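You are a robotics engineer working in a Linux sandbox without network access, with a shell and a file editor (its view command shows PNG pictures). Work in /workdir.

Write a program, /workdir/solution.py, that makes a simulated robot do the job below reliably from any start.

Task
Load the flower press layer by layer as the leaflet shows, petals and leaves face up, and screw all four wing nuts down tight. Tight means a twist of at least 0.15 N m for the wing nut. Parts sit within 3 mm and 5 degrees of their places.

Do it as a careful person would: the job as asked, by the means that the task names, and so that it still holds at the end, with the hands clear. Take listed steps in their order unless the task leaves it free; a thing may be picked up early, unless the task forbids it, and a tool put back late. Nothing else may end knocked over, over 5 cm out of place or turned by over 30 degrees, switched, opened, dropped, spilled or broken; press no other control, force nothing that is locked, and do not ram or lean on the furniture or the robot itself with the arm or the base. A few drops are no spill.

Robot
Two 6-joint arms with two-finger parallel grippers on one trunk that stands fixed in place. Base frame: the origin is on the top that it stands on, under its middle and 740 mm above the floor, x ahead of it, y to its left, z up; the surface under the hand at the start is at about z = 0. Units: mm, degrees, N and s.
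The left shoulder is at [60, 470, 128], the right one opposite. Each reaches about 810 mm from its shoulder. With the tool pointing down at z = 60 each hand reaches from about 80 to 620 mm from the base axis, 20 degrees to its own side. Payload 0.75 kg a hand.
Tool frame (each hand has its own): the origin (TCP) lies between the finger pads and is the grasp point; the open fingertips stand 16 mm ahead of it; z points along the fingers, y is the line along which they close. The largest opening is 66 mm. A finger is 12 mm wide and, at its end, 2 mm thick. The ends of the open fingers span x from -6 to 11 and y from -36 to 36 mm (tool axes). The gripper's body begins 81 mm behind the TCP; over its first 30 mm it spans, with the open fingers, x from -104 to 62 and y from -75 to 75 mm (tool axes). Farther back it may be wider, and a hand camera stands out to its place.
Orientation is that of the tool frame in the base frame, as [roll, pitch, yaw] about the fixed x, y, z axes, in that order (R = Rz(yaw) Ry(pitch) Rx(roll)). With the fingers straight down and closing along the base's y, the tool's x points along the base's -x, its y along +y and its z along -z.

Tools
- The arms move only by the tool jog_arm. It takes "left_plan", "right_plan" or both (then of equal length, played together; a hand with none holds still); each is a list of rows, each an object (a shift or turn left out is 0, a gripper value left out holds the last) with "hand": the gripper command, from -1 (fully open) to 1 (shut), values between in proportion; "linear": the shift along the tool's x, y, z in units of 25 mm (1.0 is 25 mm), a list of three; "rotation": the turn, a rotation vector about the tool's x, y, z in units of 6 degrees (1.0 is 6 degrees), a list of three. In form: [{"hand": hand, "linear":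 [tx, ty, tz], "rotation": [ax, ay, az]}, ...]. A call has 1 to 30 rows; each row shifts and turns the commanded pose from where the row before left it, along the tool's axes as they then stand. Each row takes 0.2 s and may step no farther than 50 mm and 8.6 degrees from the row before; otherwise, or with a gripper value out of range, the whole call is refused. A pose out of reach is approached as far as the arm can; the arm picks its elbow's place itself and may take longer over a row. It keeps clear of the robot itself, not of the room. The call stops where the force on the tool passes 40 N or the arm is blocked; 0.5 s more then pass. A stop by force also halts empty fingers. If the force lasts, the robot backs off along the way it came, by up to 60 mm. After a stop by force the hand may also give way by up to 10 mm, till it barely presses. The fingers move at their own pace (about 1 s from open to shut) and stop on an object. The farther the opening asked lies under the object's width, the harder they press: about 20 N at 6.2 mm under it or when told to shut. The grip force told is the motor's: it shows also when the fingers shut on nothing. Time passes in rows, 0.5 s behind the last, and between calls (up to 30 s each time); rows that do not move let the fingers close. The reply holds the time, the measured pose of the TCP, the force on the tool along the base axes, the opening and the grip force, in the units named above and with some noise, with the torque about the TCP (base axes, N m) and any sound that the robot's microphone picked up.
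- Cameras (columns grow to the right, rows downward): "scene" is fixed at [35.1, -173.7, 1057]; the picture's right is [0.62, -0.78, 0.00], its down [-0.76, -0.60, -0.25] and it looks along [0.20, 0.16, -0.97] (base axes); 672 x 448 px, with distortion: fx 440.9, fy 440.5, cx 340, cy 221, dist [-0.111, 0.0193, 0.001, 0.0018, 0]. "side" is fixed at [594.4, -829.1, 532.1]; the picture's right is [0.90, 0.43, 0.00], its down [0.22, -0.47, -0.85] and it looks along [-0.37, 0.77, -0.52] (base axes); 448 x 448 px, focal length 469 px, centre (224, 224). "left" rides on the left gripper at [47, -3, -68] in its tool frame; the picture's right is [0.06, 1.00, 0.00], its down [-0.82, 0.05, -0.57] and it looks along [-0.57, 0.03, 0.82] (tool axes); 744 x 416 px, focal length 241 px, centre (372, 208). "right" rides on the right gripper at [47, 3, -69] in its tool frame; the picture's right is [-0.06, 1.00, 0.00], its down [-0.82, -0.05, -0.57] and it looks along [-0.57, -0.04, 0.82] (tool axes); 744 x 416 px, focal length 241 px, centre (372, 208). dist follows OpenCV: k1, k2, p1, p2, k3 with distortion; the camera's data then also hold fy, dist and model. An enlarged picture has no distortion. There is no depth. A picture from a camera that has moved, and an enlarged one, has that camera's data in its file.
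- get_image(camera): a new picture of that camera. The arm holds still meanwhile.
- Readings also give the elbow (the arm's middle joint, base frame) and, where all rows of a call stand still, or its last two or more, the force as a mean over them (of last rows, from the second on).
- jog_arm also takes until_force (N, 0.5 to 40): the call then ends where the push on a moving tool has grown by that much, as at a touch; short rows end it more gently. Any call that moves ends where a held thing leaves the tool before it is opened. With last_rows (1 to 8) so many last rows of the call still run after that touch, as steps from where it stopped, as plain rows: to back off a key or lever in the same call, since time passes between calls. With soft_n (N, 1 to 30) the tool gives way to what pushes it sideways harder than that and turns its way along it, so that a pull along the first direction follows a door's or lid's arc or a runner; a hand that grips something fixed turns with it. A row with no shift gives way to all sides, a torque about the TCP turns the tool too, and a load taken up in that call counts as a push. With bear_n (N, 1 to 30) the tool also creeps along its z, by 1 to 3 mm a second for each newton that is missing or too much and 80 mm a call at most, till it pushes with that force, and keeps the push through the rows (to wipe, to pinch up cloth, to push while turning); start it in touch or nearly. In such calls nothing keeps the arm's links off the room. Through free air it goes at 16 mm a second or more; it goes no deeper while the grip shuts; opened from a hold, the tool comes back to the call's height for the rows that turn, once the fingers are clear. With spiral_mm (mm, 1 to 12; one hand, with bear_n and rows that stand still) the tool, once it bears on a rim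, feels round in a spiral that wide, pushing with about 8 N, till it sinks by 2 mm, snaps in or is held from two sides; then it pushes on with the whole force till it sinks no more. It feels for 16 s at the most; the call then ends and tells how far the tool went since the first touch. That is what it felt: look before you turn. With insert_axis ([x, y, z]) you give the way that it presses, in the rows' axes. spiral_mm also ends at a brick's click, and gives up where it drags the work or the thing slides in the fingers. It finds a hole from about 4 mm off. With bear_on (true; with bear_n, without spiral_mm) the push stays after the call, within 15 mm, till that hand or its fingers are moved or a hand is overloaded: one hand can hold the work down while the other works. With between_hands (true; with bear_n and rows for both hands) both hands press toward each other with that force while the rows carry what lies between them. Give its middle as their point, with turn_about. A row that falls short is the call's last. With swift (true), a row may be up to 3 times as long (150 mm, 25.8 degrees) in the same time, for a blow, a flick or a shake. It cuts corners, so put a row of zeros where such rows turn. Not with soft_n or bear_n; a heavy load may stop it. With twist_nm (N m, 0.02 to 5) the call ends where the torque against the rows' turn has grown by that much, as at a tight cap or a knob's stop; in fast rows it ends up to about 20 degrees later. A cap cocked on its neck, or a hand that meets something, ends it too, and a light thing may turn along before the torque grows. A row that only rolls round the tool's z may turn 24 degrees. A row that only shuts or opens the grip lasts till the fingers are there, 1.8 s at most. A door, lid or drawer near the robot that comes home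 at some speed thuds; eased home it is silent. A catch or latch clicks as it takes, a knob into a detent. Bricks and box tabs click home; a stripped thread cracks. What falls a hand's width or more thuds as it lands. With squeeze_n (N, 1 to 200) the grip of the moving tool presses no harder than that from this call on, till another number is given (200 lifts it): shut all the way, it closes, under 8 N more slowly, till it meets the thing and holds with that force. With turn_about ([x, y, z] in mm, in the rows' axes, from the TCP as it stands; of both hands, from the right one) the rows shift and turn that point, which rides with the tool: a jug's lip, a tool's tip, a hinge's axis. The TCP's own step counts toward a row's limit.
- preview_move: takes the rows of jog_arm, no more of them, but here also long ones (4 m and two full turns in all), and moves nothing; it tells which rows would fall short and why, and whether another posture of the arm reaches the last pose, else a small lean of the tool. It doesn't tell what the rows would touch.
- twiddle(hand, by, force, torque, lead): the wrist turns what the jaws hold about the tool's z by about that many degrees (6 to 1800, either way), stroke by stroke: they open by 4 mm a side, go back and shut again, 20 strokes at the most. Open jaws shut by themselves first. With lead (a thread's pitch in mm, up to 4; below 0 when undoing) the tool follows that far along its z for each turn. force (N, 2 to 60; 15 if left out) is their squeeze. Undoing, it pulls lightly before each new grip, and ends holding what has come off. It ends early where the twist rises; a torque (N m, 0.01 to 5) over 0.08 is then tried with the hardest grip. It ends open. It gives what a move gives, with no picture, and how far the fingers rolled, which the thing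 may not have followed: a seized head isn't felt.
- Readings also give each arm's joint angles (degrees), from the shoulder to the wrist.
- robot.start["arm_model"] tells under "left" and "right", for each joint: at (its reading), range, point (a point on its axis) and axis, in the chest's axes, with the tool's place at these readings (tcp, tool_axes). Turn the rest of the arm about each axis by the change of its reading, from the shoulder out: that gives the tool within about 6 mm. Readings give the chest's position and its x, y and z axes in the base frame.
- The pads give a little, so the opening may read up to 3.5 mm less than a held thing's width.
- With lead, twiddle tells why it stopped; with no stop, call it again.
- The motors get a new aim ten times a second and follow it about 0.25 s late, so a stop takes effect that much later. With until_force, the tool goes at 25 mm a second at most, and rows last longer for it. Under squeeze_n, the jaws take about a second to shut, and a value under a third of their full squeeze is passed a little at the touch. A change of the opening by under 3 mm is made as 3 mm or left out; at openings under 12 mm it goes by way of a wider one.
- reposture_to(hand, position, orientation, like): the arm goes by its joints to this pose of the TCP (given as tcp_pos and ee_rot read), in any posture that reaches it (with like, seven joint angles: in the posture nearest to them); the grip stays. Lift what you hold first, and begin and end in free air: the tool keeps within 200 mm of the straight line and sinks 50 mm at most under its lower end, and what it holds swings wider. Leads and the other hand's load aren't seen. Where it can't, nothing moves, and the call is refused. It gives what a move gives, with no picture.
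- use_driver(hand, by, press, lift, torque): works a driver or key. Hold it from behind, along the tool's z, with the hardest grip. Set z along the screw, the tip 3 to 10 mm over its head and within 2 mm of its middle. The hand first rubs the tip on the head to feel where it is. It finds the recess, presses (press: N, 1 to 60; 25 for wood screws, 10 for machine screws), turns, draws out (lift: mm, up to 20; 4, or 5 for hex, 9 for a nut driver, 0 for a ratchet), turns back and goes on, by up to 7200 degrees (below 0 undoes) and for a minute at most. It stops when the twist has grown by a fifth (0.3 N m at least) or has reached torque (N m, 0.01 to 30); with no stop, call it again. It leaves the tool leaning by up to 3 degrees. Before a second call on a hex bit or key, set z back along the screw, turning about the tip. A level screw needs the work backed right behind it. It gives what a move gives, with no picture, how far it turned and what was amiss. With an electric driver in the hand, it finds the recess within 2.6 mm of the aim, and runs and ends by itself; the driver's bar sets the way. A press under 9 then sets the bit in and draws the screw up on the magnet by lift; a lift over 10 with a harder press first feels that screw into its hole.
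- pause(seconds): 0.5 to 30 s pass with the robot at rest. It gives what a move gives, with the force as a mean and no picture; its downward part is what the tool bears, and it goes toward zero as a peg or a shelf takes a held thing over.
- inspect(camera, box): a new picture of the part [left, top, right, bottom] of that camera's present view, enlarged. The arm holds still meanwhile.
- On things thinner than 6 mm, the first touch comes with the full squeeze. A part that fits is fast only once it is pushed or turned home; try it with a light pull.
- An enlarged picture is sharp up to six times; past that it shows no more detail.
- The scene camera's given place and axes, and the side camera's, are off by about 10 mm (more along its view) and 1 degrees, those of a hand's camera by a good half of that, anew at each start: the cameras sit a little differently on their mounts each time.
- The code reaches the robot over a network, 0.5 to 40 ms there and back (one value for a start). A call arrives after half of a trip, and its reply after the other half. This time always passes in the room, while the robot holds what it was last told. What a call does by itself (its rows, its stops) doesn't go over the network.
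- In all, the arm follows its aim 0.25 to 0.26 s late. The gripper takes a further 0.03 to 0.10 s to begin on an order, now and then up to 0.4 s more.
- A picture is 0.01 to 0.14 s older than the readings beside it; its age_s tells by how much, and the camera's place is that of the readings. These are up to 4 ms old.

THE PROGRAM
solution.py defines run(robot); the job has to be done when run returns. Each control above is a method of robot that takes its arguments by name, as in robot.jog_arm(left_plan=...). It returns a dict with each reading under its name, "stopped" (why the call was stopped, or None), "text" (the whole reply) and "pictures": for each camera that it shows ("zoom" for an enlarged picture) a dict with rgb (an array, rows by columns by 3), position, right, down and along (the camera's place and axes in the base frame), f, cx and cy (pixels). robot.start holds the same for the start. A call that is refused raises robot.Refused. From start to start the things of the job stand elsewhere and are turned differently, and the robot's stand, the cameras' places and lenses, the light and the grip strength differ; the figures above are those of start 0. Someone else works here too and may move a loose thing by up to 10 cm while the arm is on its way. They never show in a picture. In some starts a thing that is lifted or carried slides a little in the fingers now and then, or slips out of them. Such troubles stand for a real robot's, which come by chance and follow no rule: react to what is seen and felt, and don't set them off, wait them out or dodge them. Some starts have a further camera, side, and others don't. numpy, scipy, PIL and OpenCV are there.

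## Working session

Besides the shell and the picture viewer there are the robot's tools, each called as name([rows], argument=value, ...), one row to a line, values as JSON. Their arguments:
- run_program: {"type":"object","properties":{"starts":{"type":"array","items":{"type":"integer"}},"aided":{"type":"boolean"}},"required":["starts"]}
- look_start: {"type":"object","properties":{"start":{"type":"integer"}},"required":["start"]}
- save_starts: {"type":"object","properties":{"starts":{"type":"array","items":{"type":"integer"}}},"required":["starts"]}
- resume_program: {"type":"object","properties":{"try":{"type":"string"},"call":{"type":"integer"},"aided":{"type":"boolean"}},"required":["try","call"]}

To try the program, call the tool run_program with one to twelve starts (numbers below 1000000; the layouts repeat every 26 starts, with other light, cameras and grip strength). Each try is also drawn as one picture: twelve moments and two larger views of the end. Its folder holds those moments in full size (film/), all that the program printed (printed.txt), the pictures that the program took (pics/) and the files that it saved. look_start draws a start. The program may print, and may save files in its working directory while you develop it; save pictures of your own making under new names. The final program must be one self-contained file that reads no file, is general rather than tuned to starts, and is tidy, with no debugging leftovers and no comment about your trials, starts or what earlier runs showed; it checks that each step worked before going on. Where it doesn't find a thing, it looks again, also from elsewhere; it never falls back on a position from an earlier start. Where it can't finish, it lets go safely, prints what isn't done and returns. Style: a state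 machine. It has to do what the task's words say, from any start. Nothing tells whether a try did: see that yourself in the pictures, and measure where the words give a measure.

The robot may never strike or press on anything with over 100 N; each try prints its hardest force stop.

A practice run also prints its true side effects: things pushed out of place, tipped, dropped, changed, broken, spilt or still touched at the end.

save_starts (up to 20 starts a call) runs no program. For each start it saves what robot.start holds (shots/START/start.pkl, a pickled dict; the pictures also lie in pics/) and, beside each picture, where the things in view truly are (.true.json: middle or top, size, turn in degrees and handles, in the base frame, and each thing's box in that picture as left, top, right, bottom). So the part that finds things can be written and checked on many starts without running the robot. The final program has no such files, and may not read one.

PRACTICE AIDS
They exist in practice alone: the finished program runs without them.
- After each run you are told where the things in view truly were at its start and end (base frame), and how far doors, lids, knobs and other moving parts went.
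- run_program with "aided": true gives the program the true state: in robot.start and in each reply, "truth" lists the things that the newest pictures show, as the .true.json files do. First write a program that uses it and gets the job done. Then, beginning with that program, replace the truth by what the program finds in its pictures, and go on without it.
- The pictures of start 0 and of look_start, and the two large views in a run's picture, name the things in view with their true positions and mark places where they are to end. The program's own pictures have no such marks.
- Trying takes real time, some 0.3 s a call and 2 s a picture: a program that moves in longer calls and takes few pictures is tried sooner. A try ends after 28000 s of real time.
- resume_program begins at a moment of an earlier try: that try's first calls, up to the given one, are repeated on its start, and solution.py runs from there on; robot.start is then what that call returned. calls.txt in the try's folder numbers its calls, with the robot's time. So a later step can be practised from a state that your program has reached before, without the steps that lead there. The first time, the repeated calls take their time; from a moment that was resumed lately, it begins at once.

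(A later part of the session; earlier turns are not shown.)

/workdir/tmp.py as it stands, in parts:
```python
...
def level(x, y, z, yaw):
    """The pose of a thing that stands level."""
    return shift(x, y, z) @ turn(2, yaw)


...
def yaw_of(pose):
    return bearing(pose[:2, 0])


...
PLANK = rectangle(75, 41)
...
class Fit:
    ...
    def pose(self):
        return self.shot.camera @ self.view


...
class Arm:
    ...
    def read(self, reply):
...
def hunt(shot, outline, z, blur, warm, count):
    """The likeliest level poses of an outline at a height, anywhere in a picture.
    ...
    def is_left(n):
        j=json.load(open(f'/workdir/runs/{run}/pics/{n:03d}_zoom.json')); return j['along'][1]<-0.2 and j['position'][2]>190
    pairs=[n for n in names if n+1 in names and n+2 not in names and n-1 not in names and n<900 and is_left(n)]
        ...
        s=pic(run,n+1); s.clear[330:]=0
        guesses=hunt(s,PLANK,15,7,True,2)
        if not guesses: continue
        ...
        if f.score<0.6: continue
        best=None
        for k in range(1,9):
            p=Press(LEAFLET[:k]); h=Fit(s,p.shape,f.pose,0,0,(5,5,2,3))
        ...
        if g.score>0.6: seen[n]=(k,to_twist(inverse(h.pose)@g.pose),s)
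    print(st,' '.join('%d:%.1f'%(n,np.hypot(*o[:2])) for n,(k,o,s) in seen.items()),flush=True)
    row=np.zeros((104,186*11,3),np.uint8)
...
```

View /workdir/v/a.jpg

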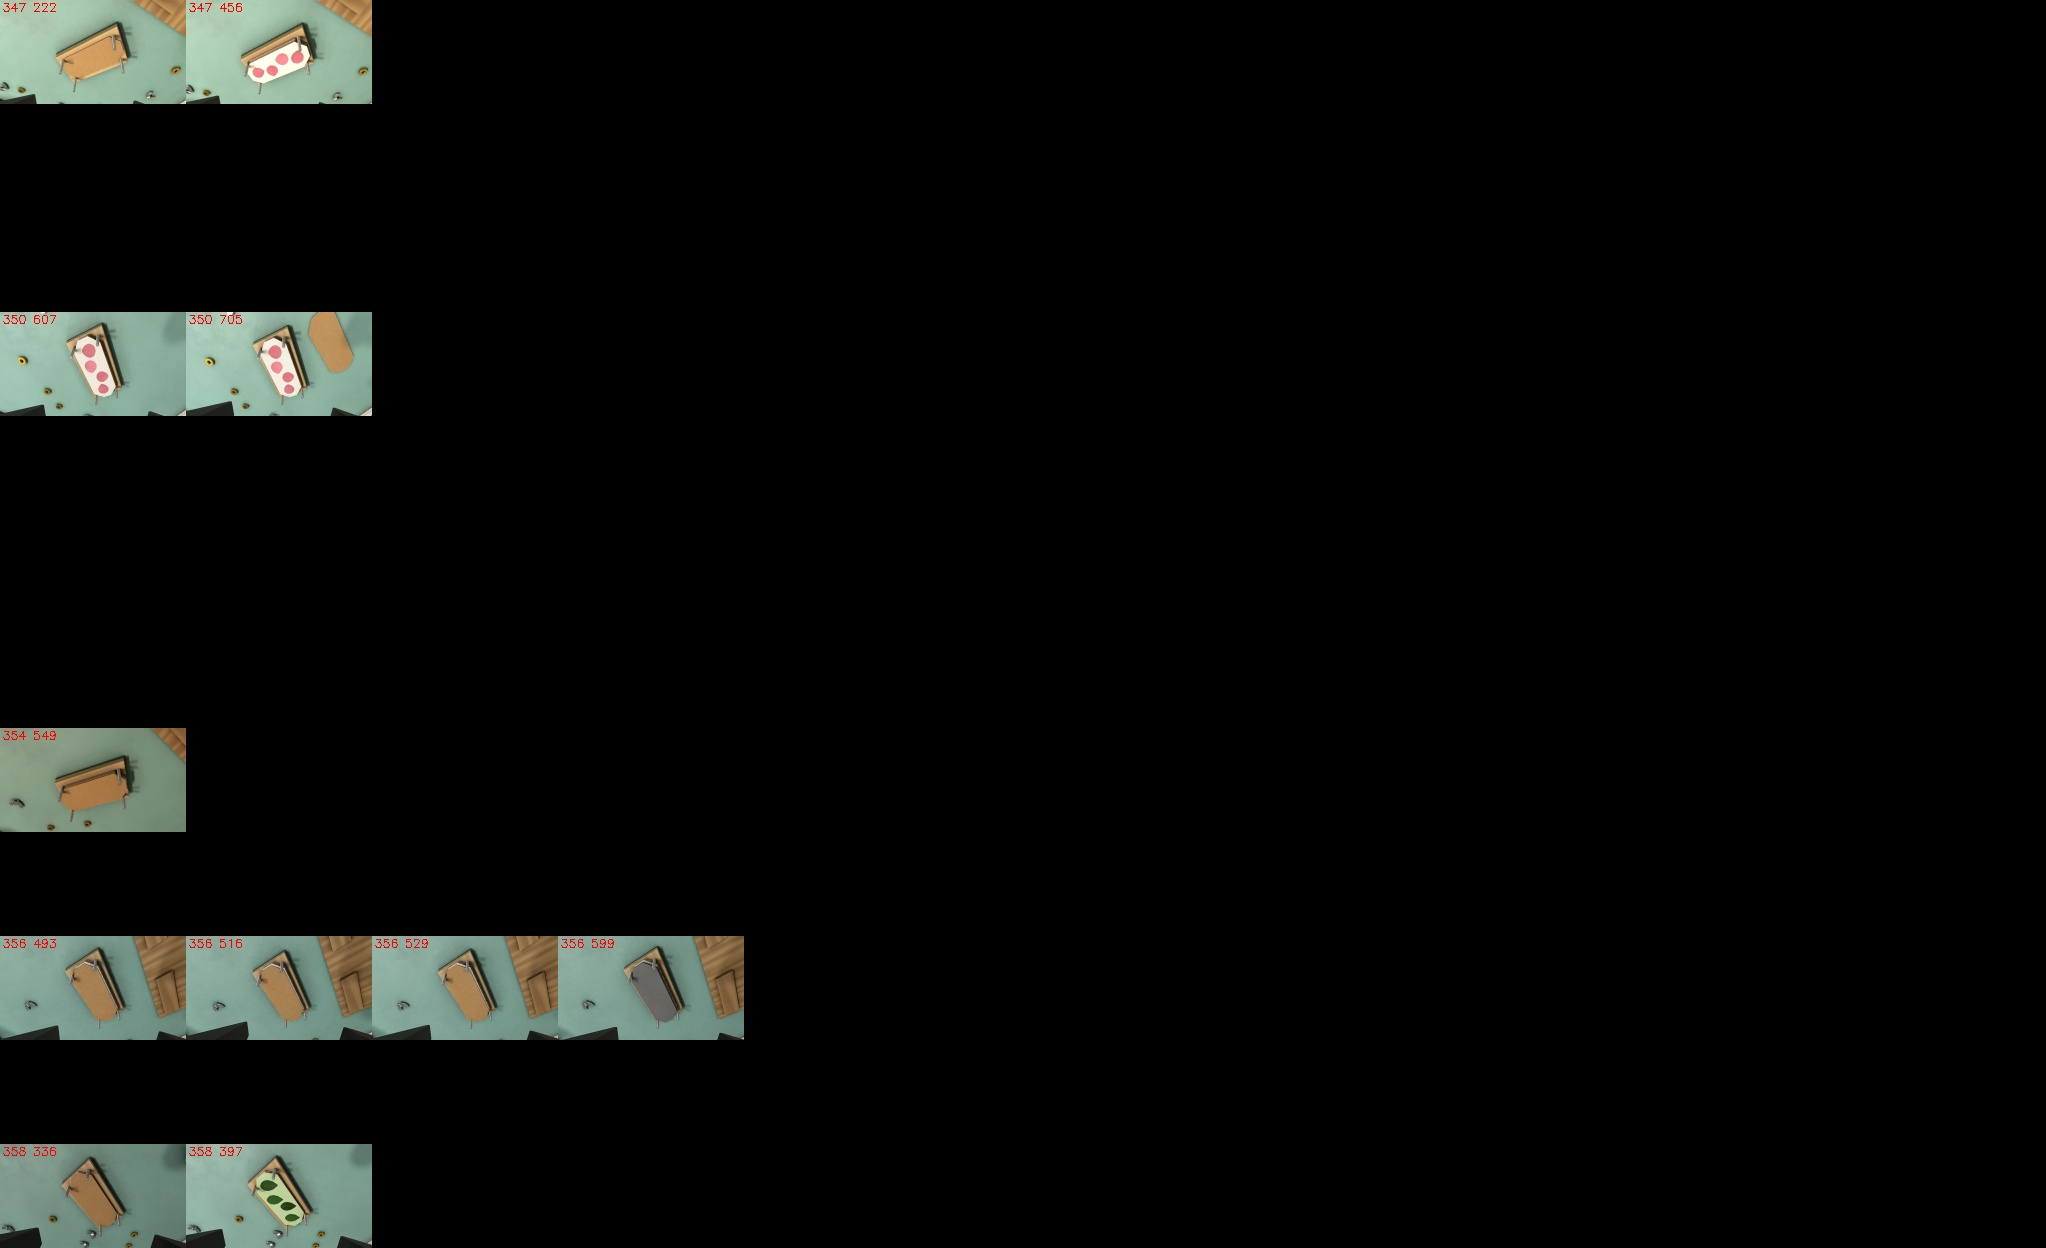

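View /workdir/v/b.jpg

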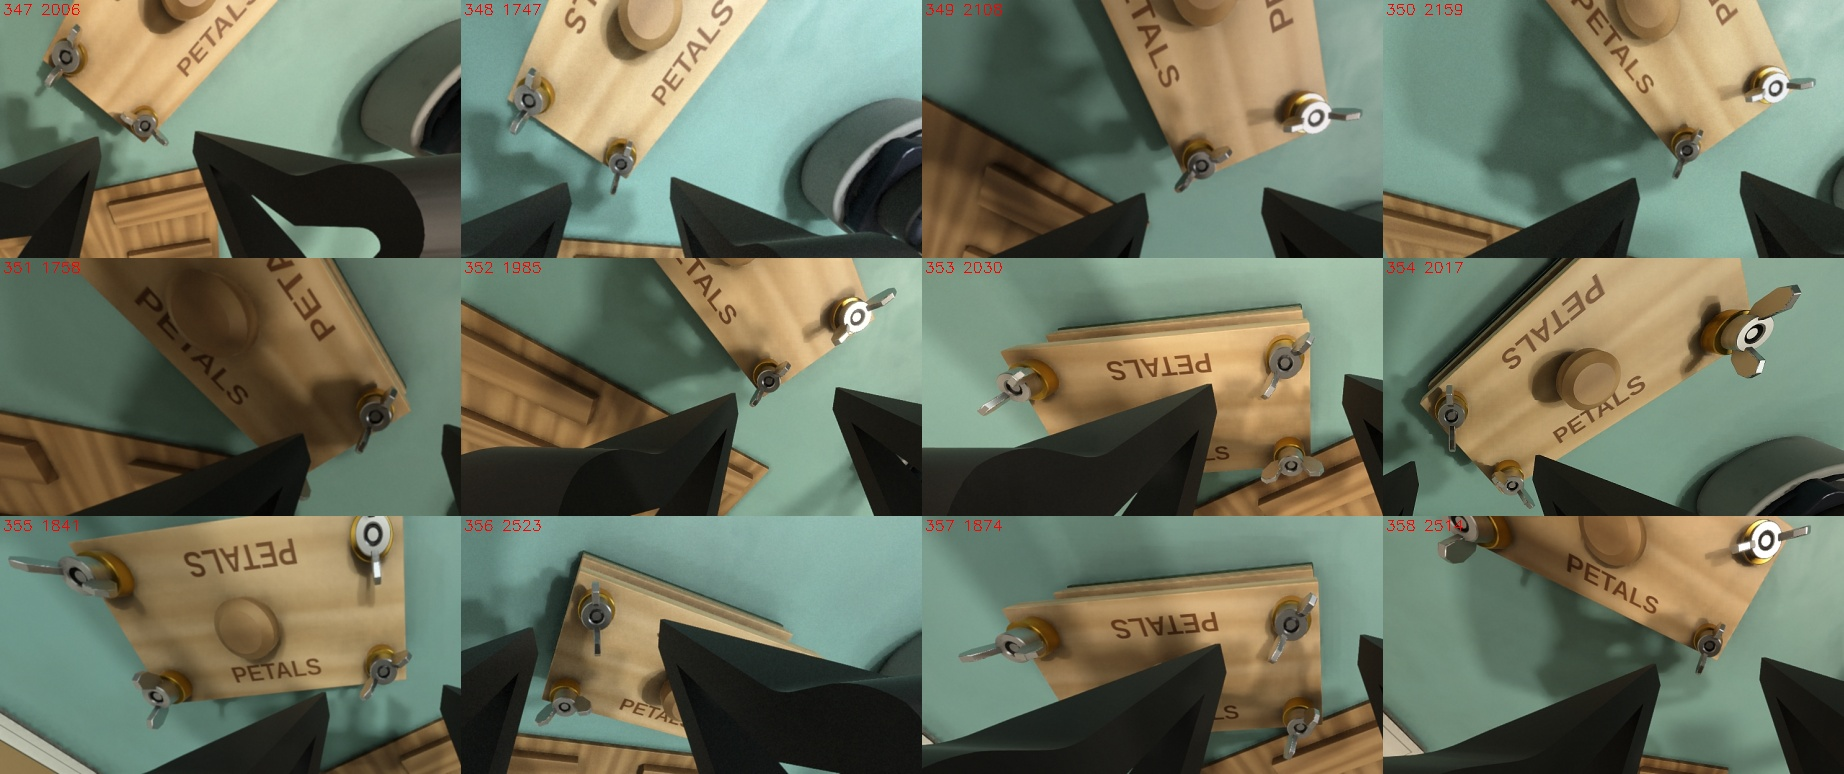

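```bash
cd /workdir; cat runs/084_start348/pics/248_zoom.json; echo; cat runs/084_start347/pics/411_zoom.json; echo; python3 - <<'EOF'
s=open('dev/o6.py').read()
s=s.replace("return j['along'][1]<-0.2 and j['position'][2]>190","return j['along'][2]<-0.93 and 150<j['position'][2]<230")
s=s.replace("print(st,' '.join('%d:%.1f'%(n,np.hypot(*o[:2]))","print(st,' '.join('%d(%d):%.1f'%(n,k,np.hypot(*o[:2]))")
s=s.replace("guesses=hunt(s,PLANK,15,7,True,2)","guesses=hunt(s,PLANK,15,7,True,1)+last").replace("seen={}","seen={}; last=[]").replace("        best=None\n","        best=None; last=[level(*f.pose[:2,3],0,yaw_of(f.pose))]\n")
open('dev/o6.py','w').write(s)
EOF
cat solution.py dev/o6.py > tmp.py; export OMP_NUM_THREADS=1 OPENBLAS_NUM_THREADS=1; (timeout 550 python3 tmp.py v/c1.png 347 348 349 350 351 352 > /tmp/o1.txt 2>&1 &  timeout 550 python3 tmp.py v/c2.png 353 354 355 356 357 358 > /tmp/o2.txt 2>&1; wait); cat /tmp/o1.txt /tmp/o2.txt; python3 -c "
import cv2,numpy as np; cv2.imwrite('v/a.jpg',np.vstack([cv2.imread('v/c1.png'),cv2.imread('v/c2.png')]))"
```

```text
{"position": [197.1, -71.3, 180.9], "right": [-0.8899, 0.4455, 0.0975], "down": [0.4559, 0.8641, 0.2132], "along": [0.0108, 0.2342, -0.9722], "f": 291.6, "cx": 365.2, "cy": 252.0, "age_s": 0.093}
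{"position": [205.6, -80.0, 178.8], "right": [-0.8763, 0.4815, -0.0153], "down": [0.4675, 0.8577, 0.2143], "along": [0.1162, 0.1807, -0.9766], "f": 307.1, "cx": 393.9, "cy": 265.4, "age_s": 0.04}
347 243(2):1.6 296(3):1.1 329(4):0.7 372(5):0.3 410(6):1.1 450(7):0.6 474(7):0.6 518(7):0.5 557(8):0.3
348 247(2):1.0 284(3):0.8 321(4):0.7 363(4):1.4 407(6):1.5 452(7):1.1 491(7):0.8 538(8):1.6
349 233(1):1.1 273(2):1.0 311(4):0.9 360(4):0.6 395(6):1.6 433(6):0.3 471(7):0.3 514(8):1.1
350 399(2):0.5 434(3):2.0 468(4):1.5 509(4):1.7 548(5):0.8 583(6):0.8 628(6):0.9 679(6):0.9 726(6):0.9 742(7):1.6 758(7):1.4 793(8):1.2
351 257(1):1.1 294(2):1.5 331(4):1.0 377(5):1.8 415(6):0.6 450(7):1.7 486(7):1.6 524(8):0.4
352 262(1):1.0 301(3):1.1 338(4):1.1 381(4):1.7 413(6):1.3 462(6):0.7 512(7):0.5 564(8):1.1
353 309(2):1.0 327(2):1.8 351(2):1.5 371(3):0.1 390(3):1.6 411(6):4.7 429(4):1.7 449(5):1.9 481(6):1.5 499(6):0.7 538(7):2.5 556(7):2.0
354 313(1):0.7 351(3):0.7 388(4):0.6 431(4):0.9 467(6):0.6 506(7):1.4 569(7):2.1 604(8):0.7
355 284(4):2.8 326(3):0.8 368(3):1.3 408(4):1.3 445(5):0.3 481(7):1.3 525(7):0.9 567(8):1.0
356 204(3):4.6 219(2):0.2 259(2):1.7 297(4):1.1 339(4):1.7 378(6):1.0 417(6):1.2 512(7):2.5 625(8):1.2
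357 242(2):0.4 280(2):0.4 317(3):0.5 354(4):1.3 392(5):1.7 411(6):1.9 428(6):0.3 464(7):0.4 499(8):0.6
358 236(2):0.4 274(3):1.7 311(3):1.1 357(4):0.9 419(4):0.5 490(6):1.8 527(7):1.1
```

View /workdir/v/a.jpg

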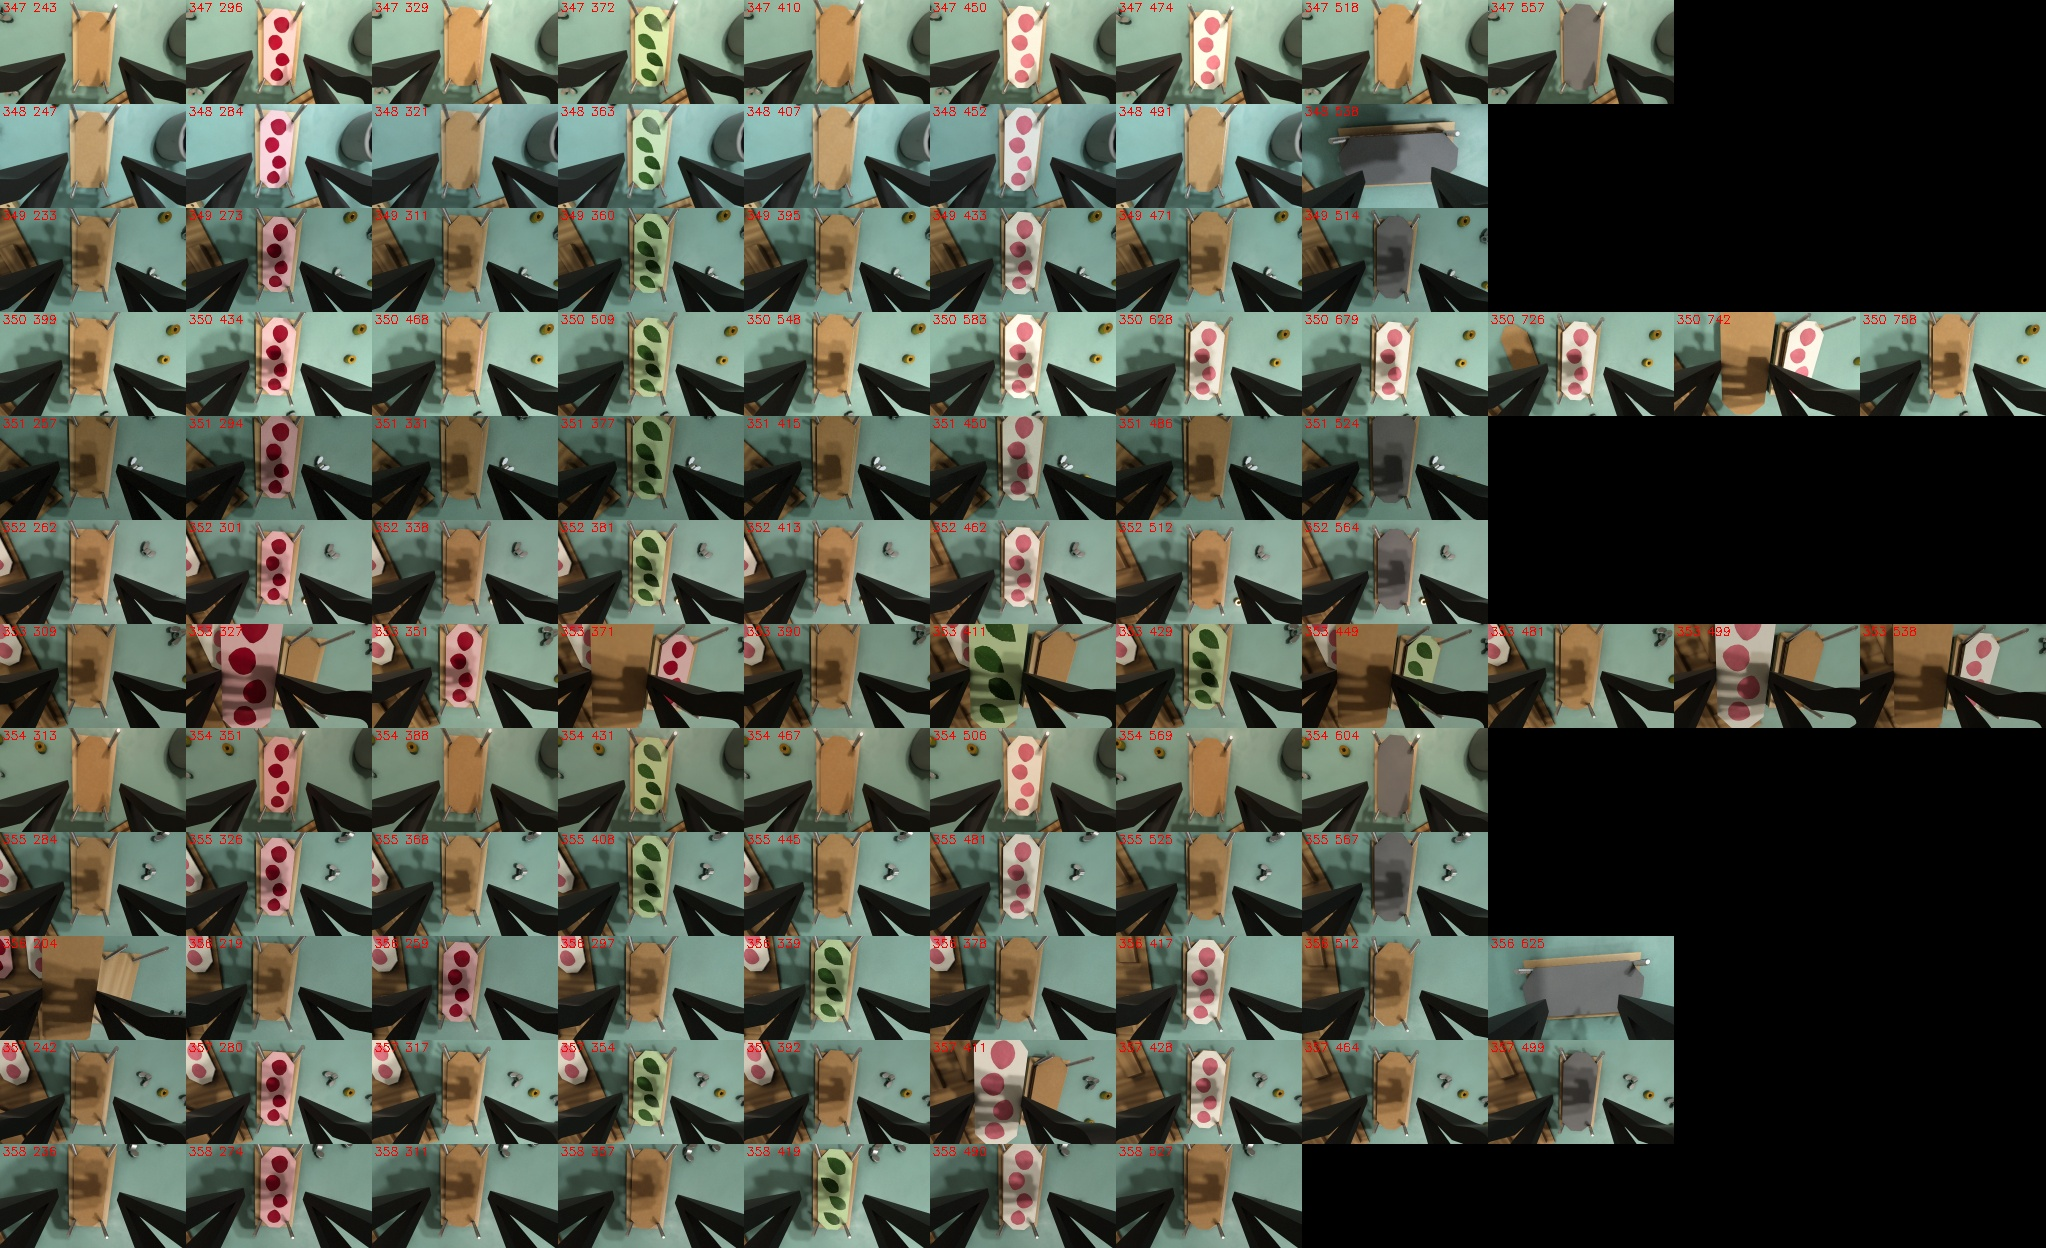

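```bash
cd /workdir && cmp solution.py runs/084_start358/solution.py && echo "same as the batch-084 file" && python3 -c "import ast;ast.parse(open('solution.py').read());print('parses')" && wc -l solution.py && grep -nE "open\(|truth|pickle|imwrite|imread|np\.save|np\.load|\.save\(" solution.py; ls runs | tail -14; for d in runs/084_*; do echo "== $d"; tail -n 2 $d/printed.txt; done
```

```text
same as the batch-084 file
parses
2299 solution.py
082_start215
083_start215
084_start347
084_start348
084_start349
084_start350
084_start351
084_start352
084_start353
084_start354
084_start355
084_start356
084_start357
084_start358
== runs/084_start347
FETCH_PART: stopped in row 1 (right hand): the held thing left the tool; the commanded pose is now the measured one
The press is loaded and screwed down.
== runs/084_start348
RUN_DOWN: the press is not where it was
The press is loaded and screwed down.
== runs/084_start349
START_NUT: the wing nut is not in the fingers as it should be
The press is loaded and screwed down.
== runs/084_start350
TIGHTEN: the nut is not to be seen on its thread
The press is loaded and screwed down.
== runs/084_start351
FETCH_PART: the wing nut has not stayed where it was put
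The press is loaded and screwed down.
== runs/084_start352
The press is loaded and screwed down.
== runs/084_start353
SET_COLLAR: the collar is not where it was
The press is loaded and screwed down.
== runs/084_start354
SET_COLLAR: the collar hangs aslant in the fingers
The press is loaded and screwed down.
== runs/084_start355
TIGHTEN: the fingers are not on the nut
The press is loaded and screwed down.
== runs/084_start356
FETCH_PART: stopped in row 4 (right hand): the held thing left the tool; the commanded pose is now the measured one
The press is loaded and screwed down.
== runs/084_start357
The press is loaded and screwed down.
== runs/084_start358
FETCH_PART: the wing nut is not in the fingers as it should be
The press is loaded and screwed down.
```

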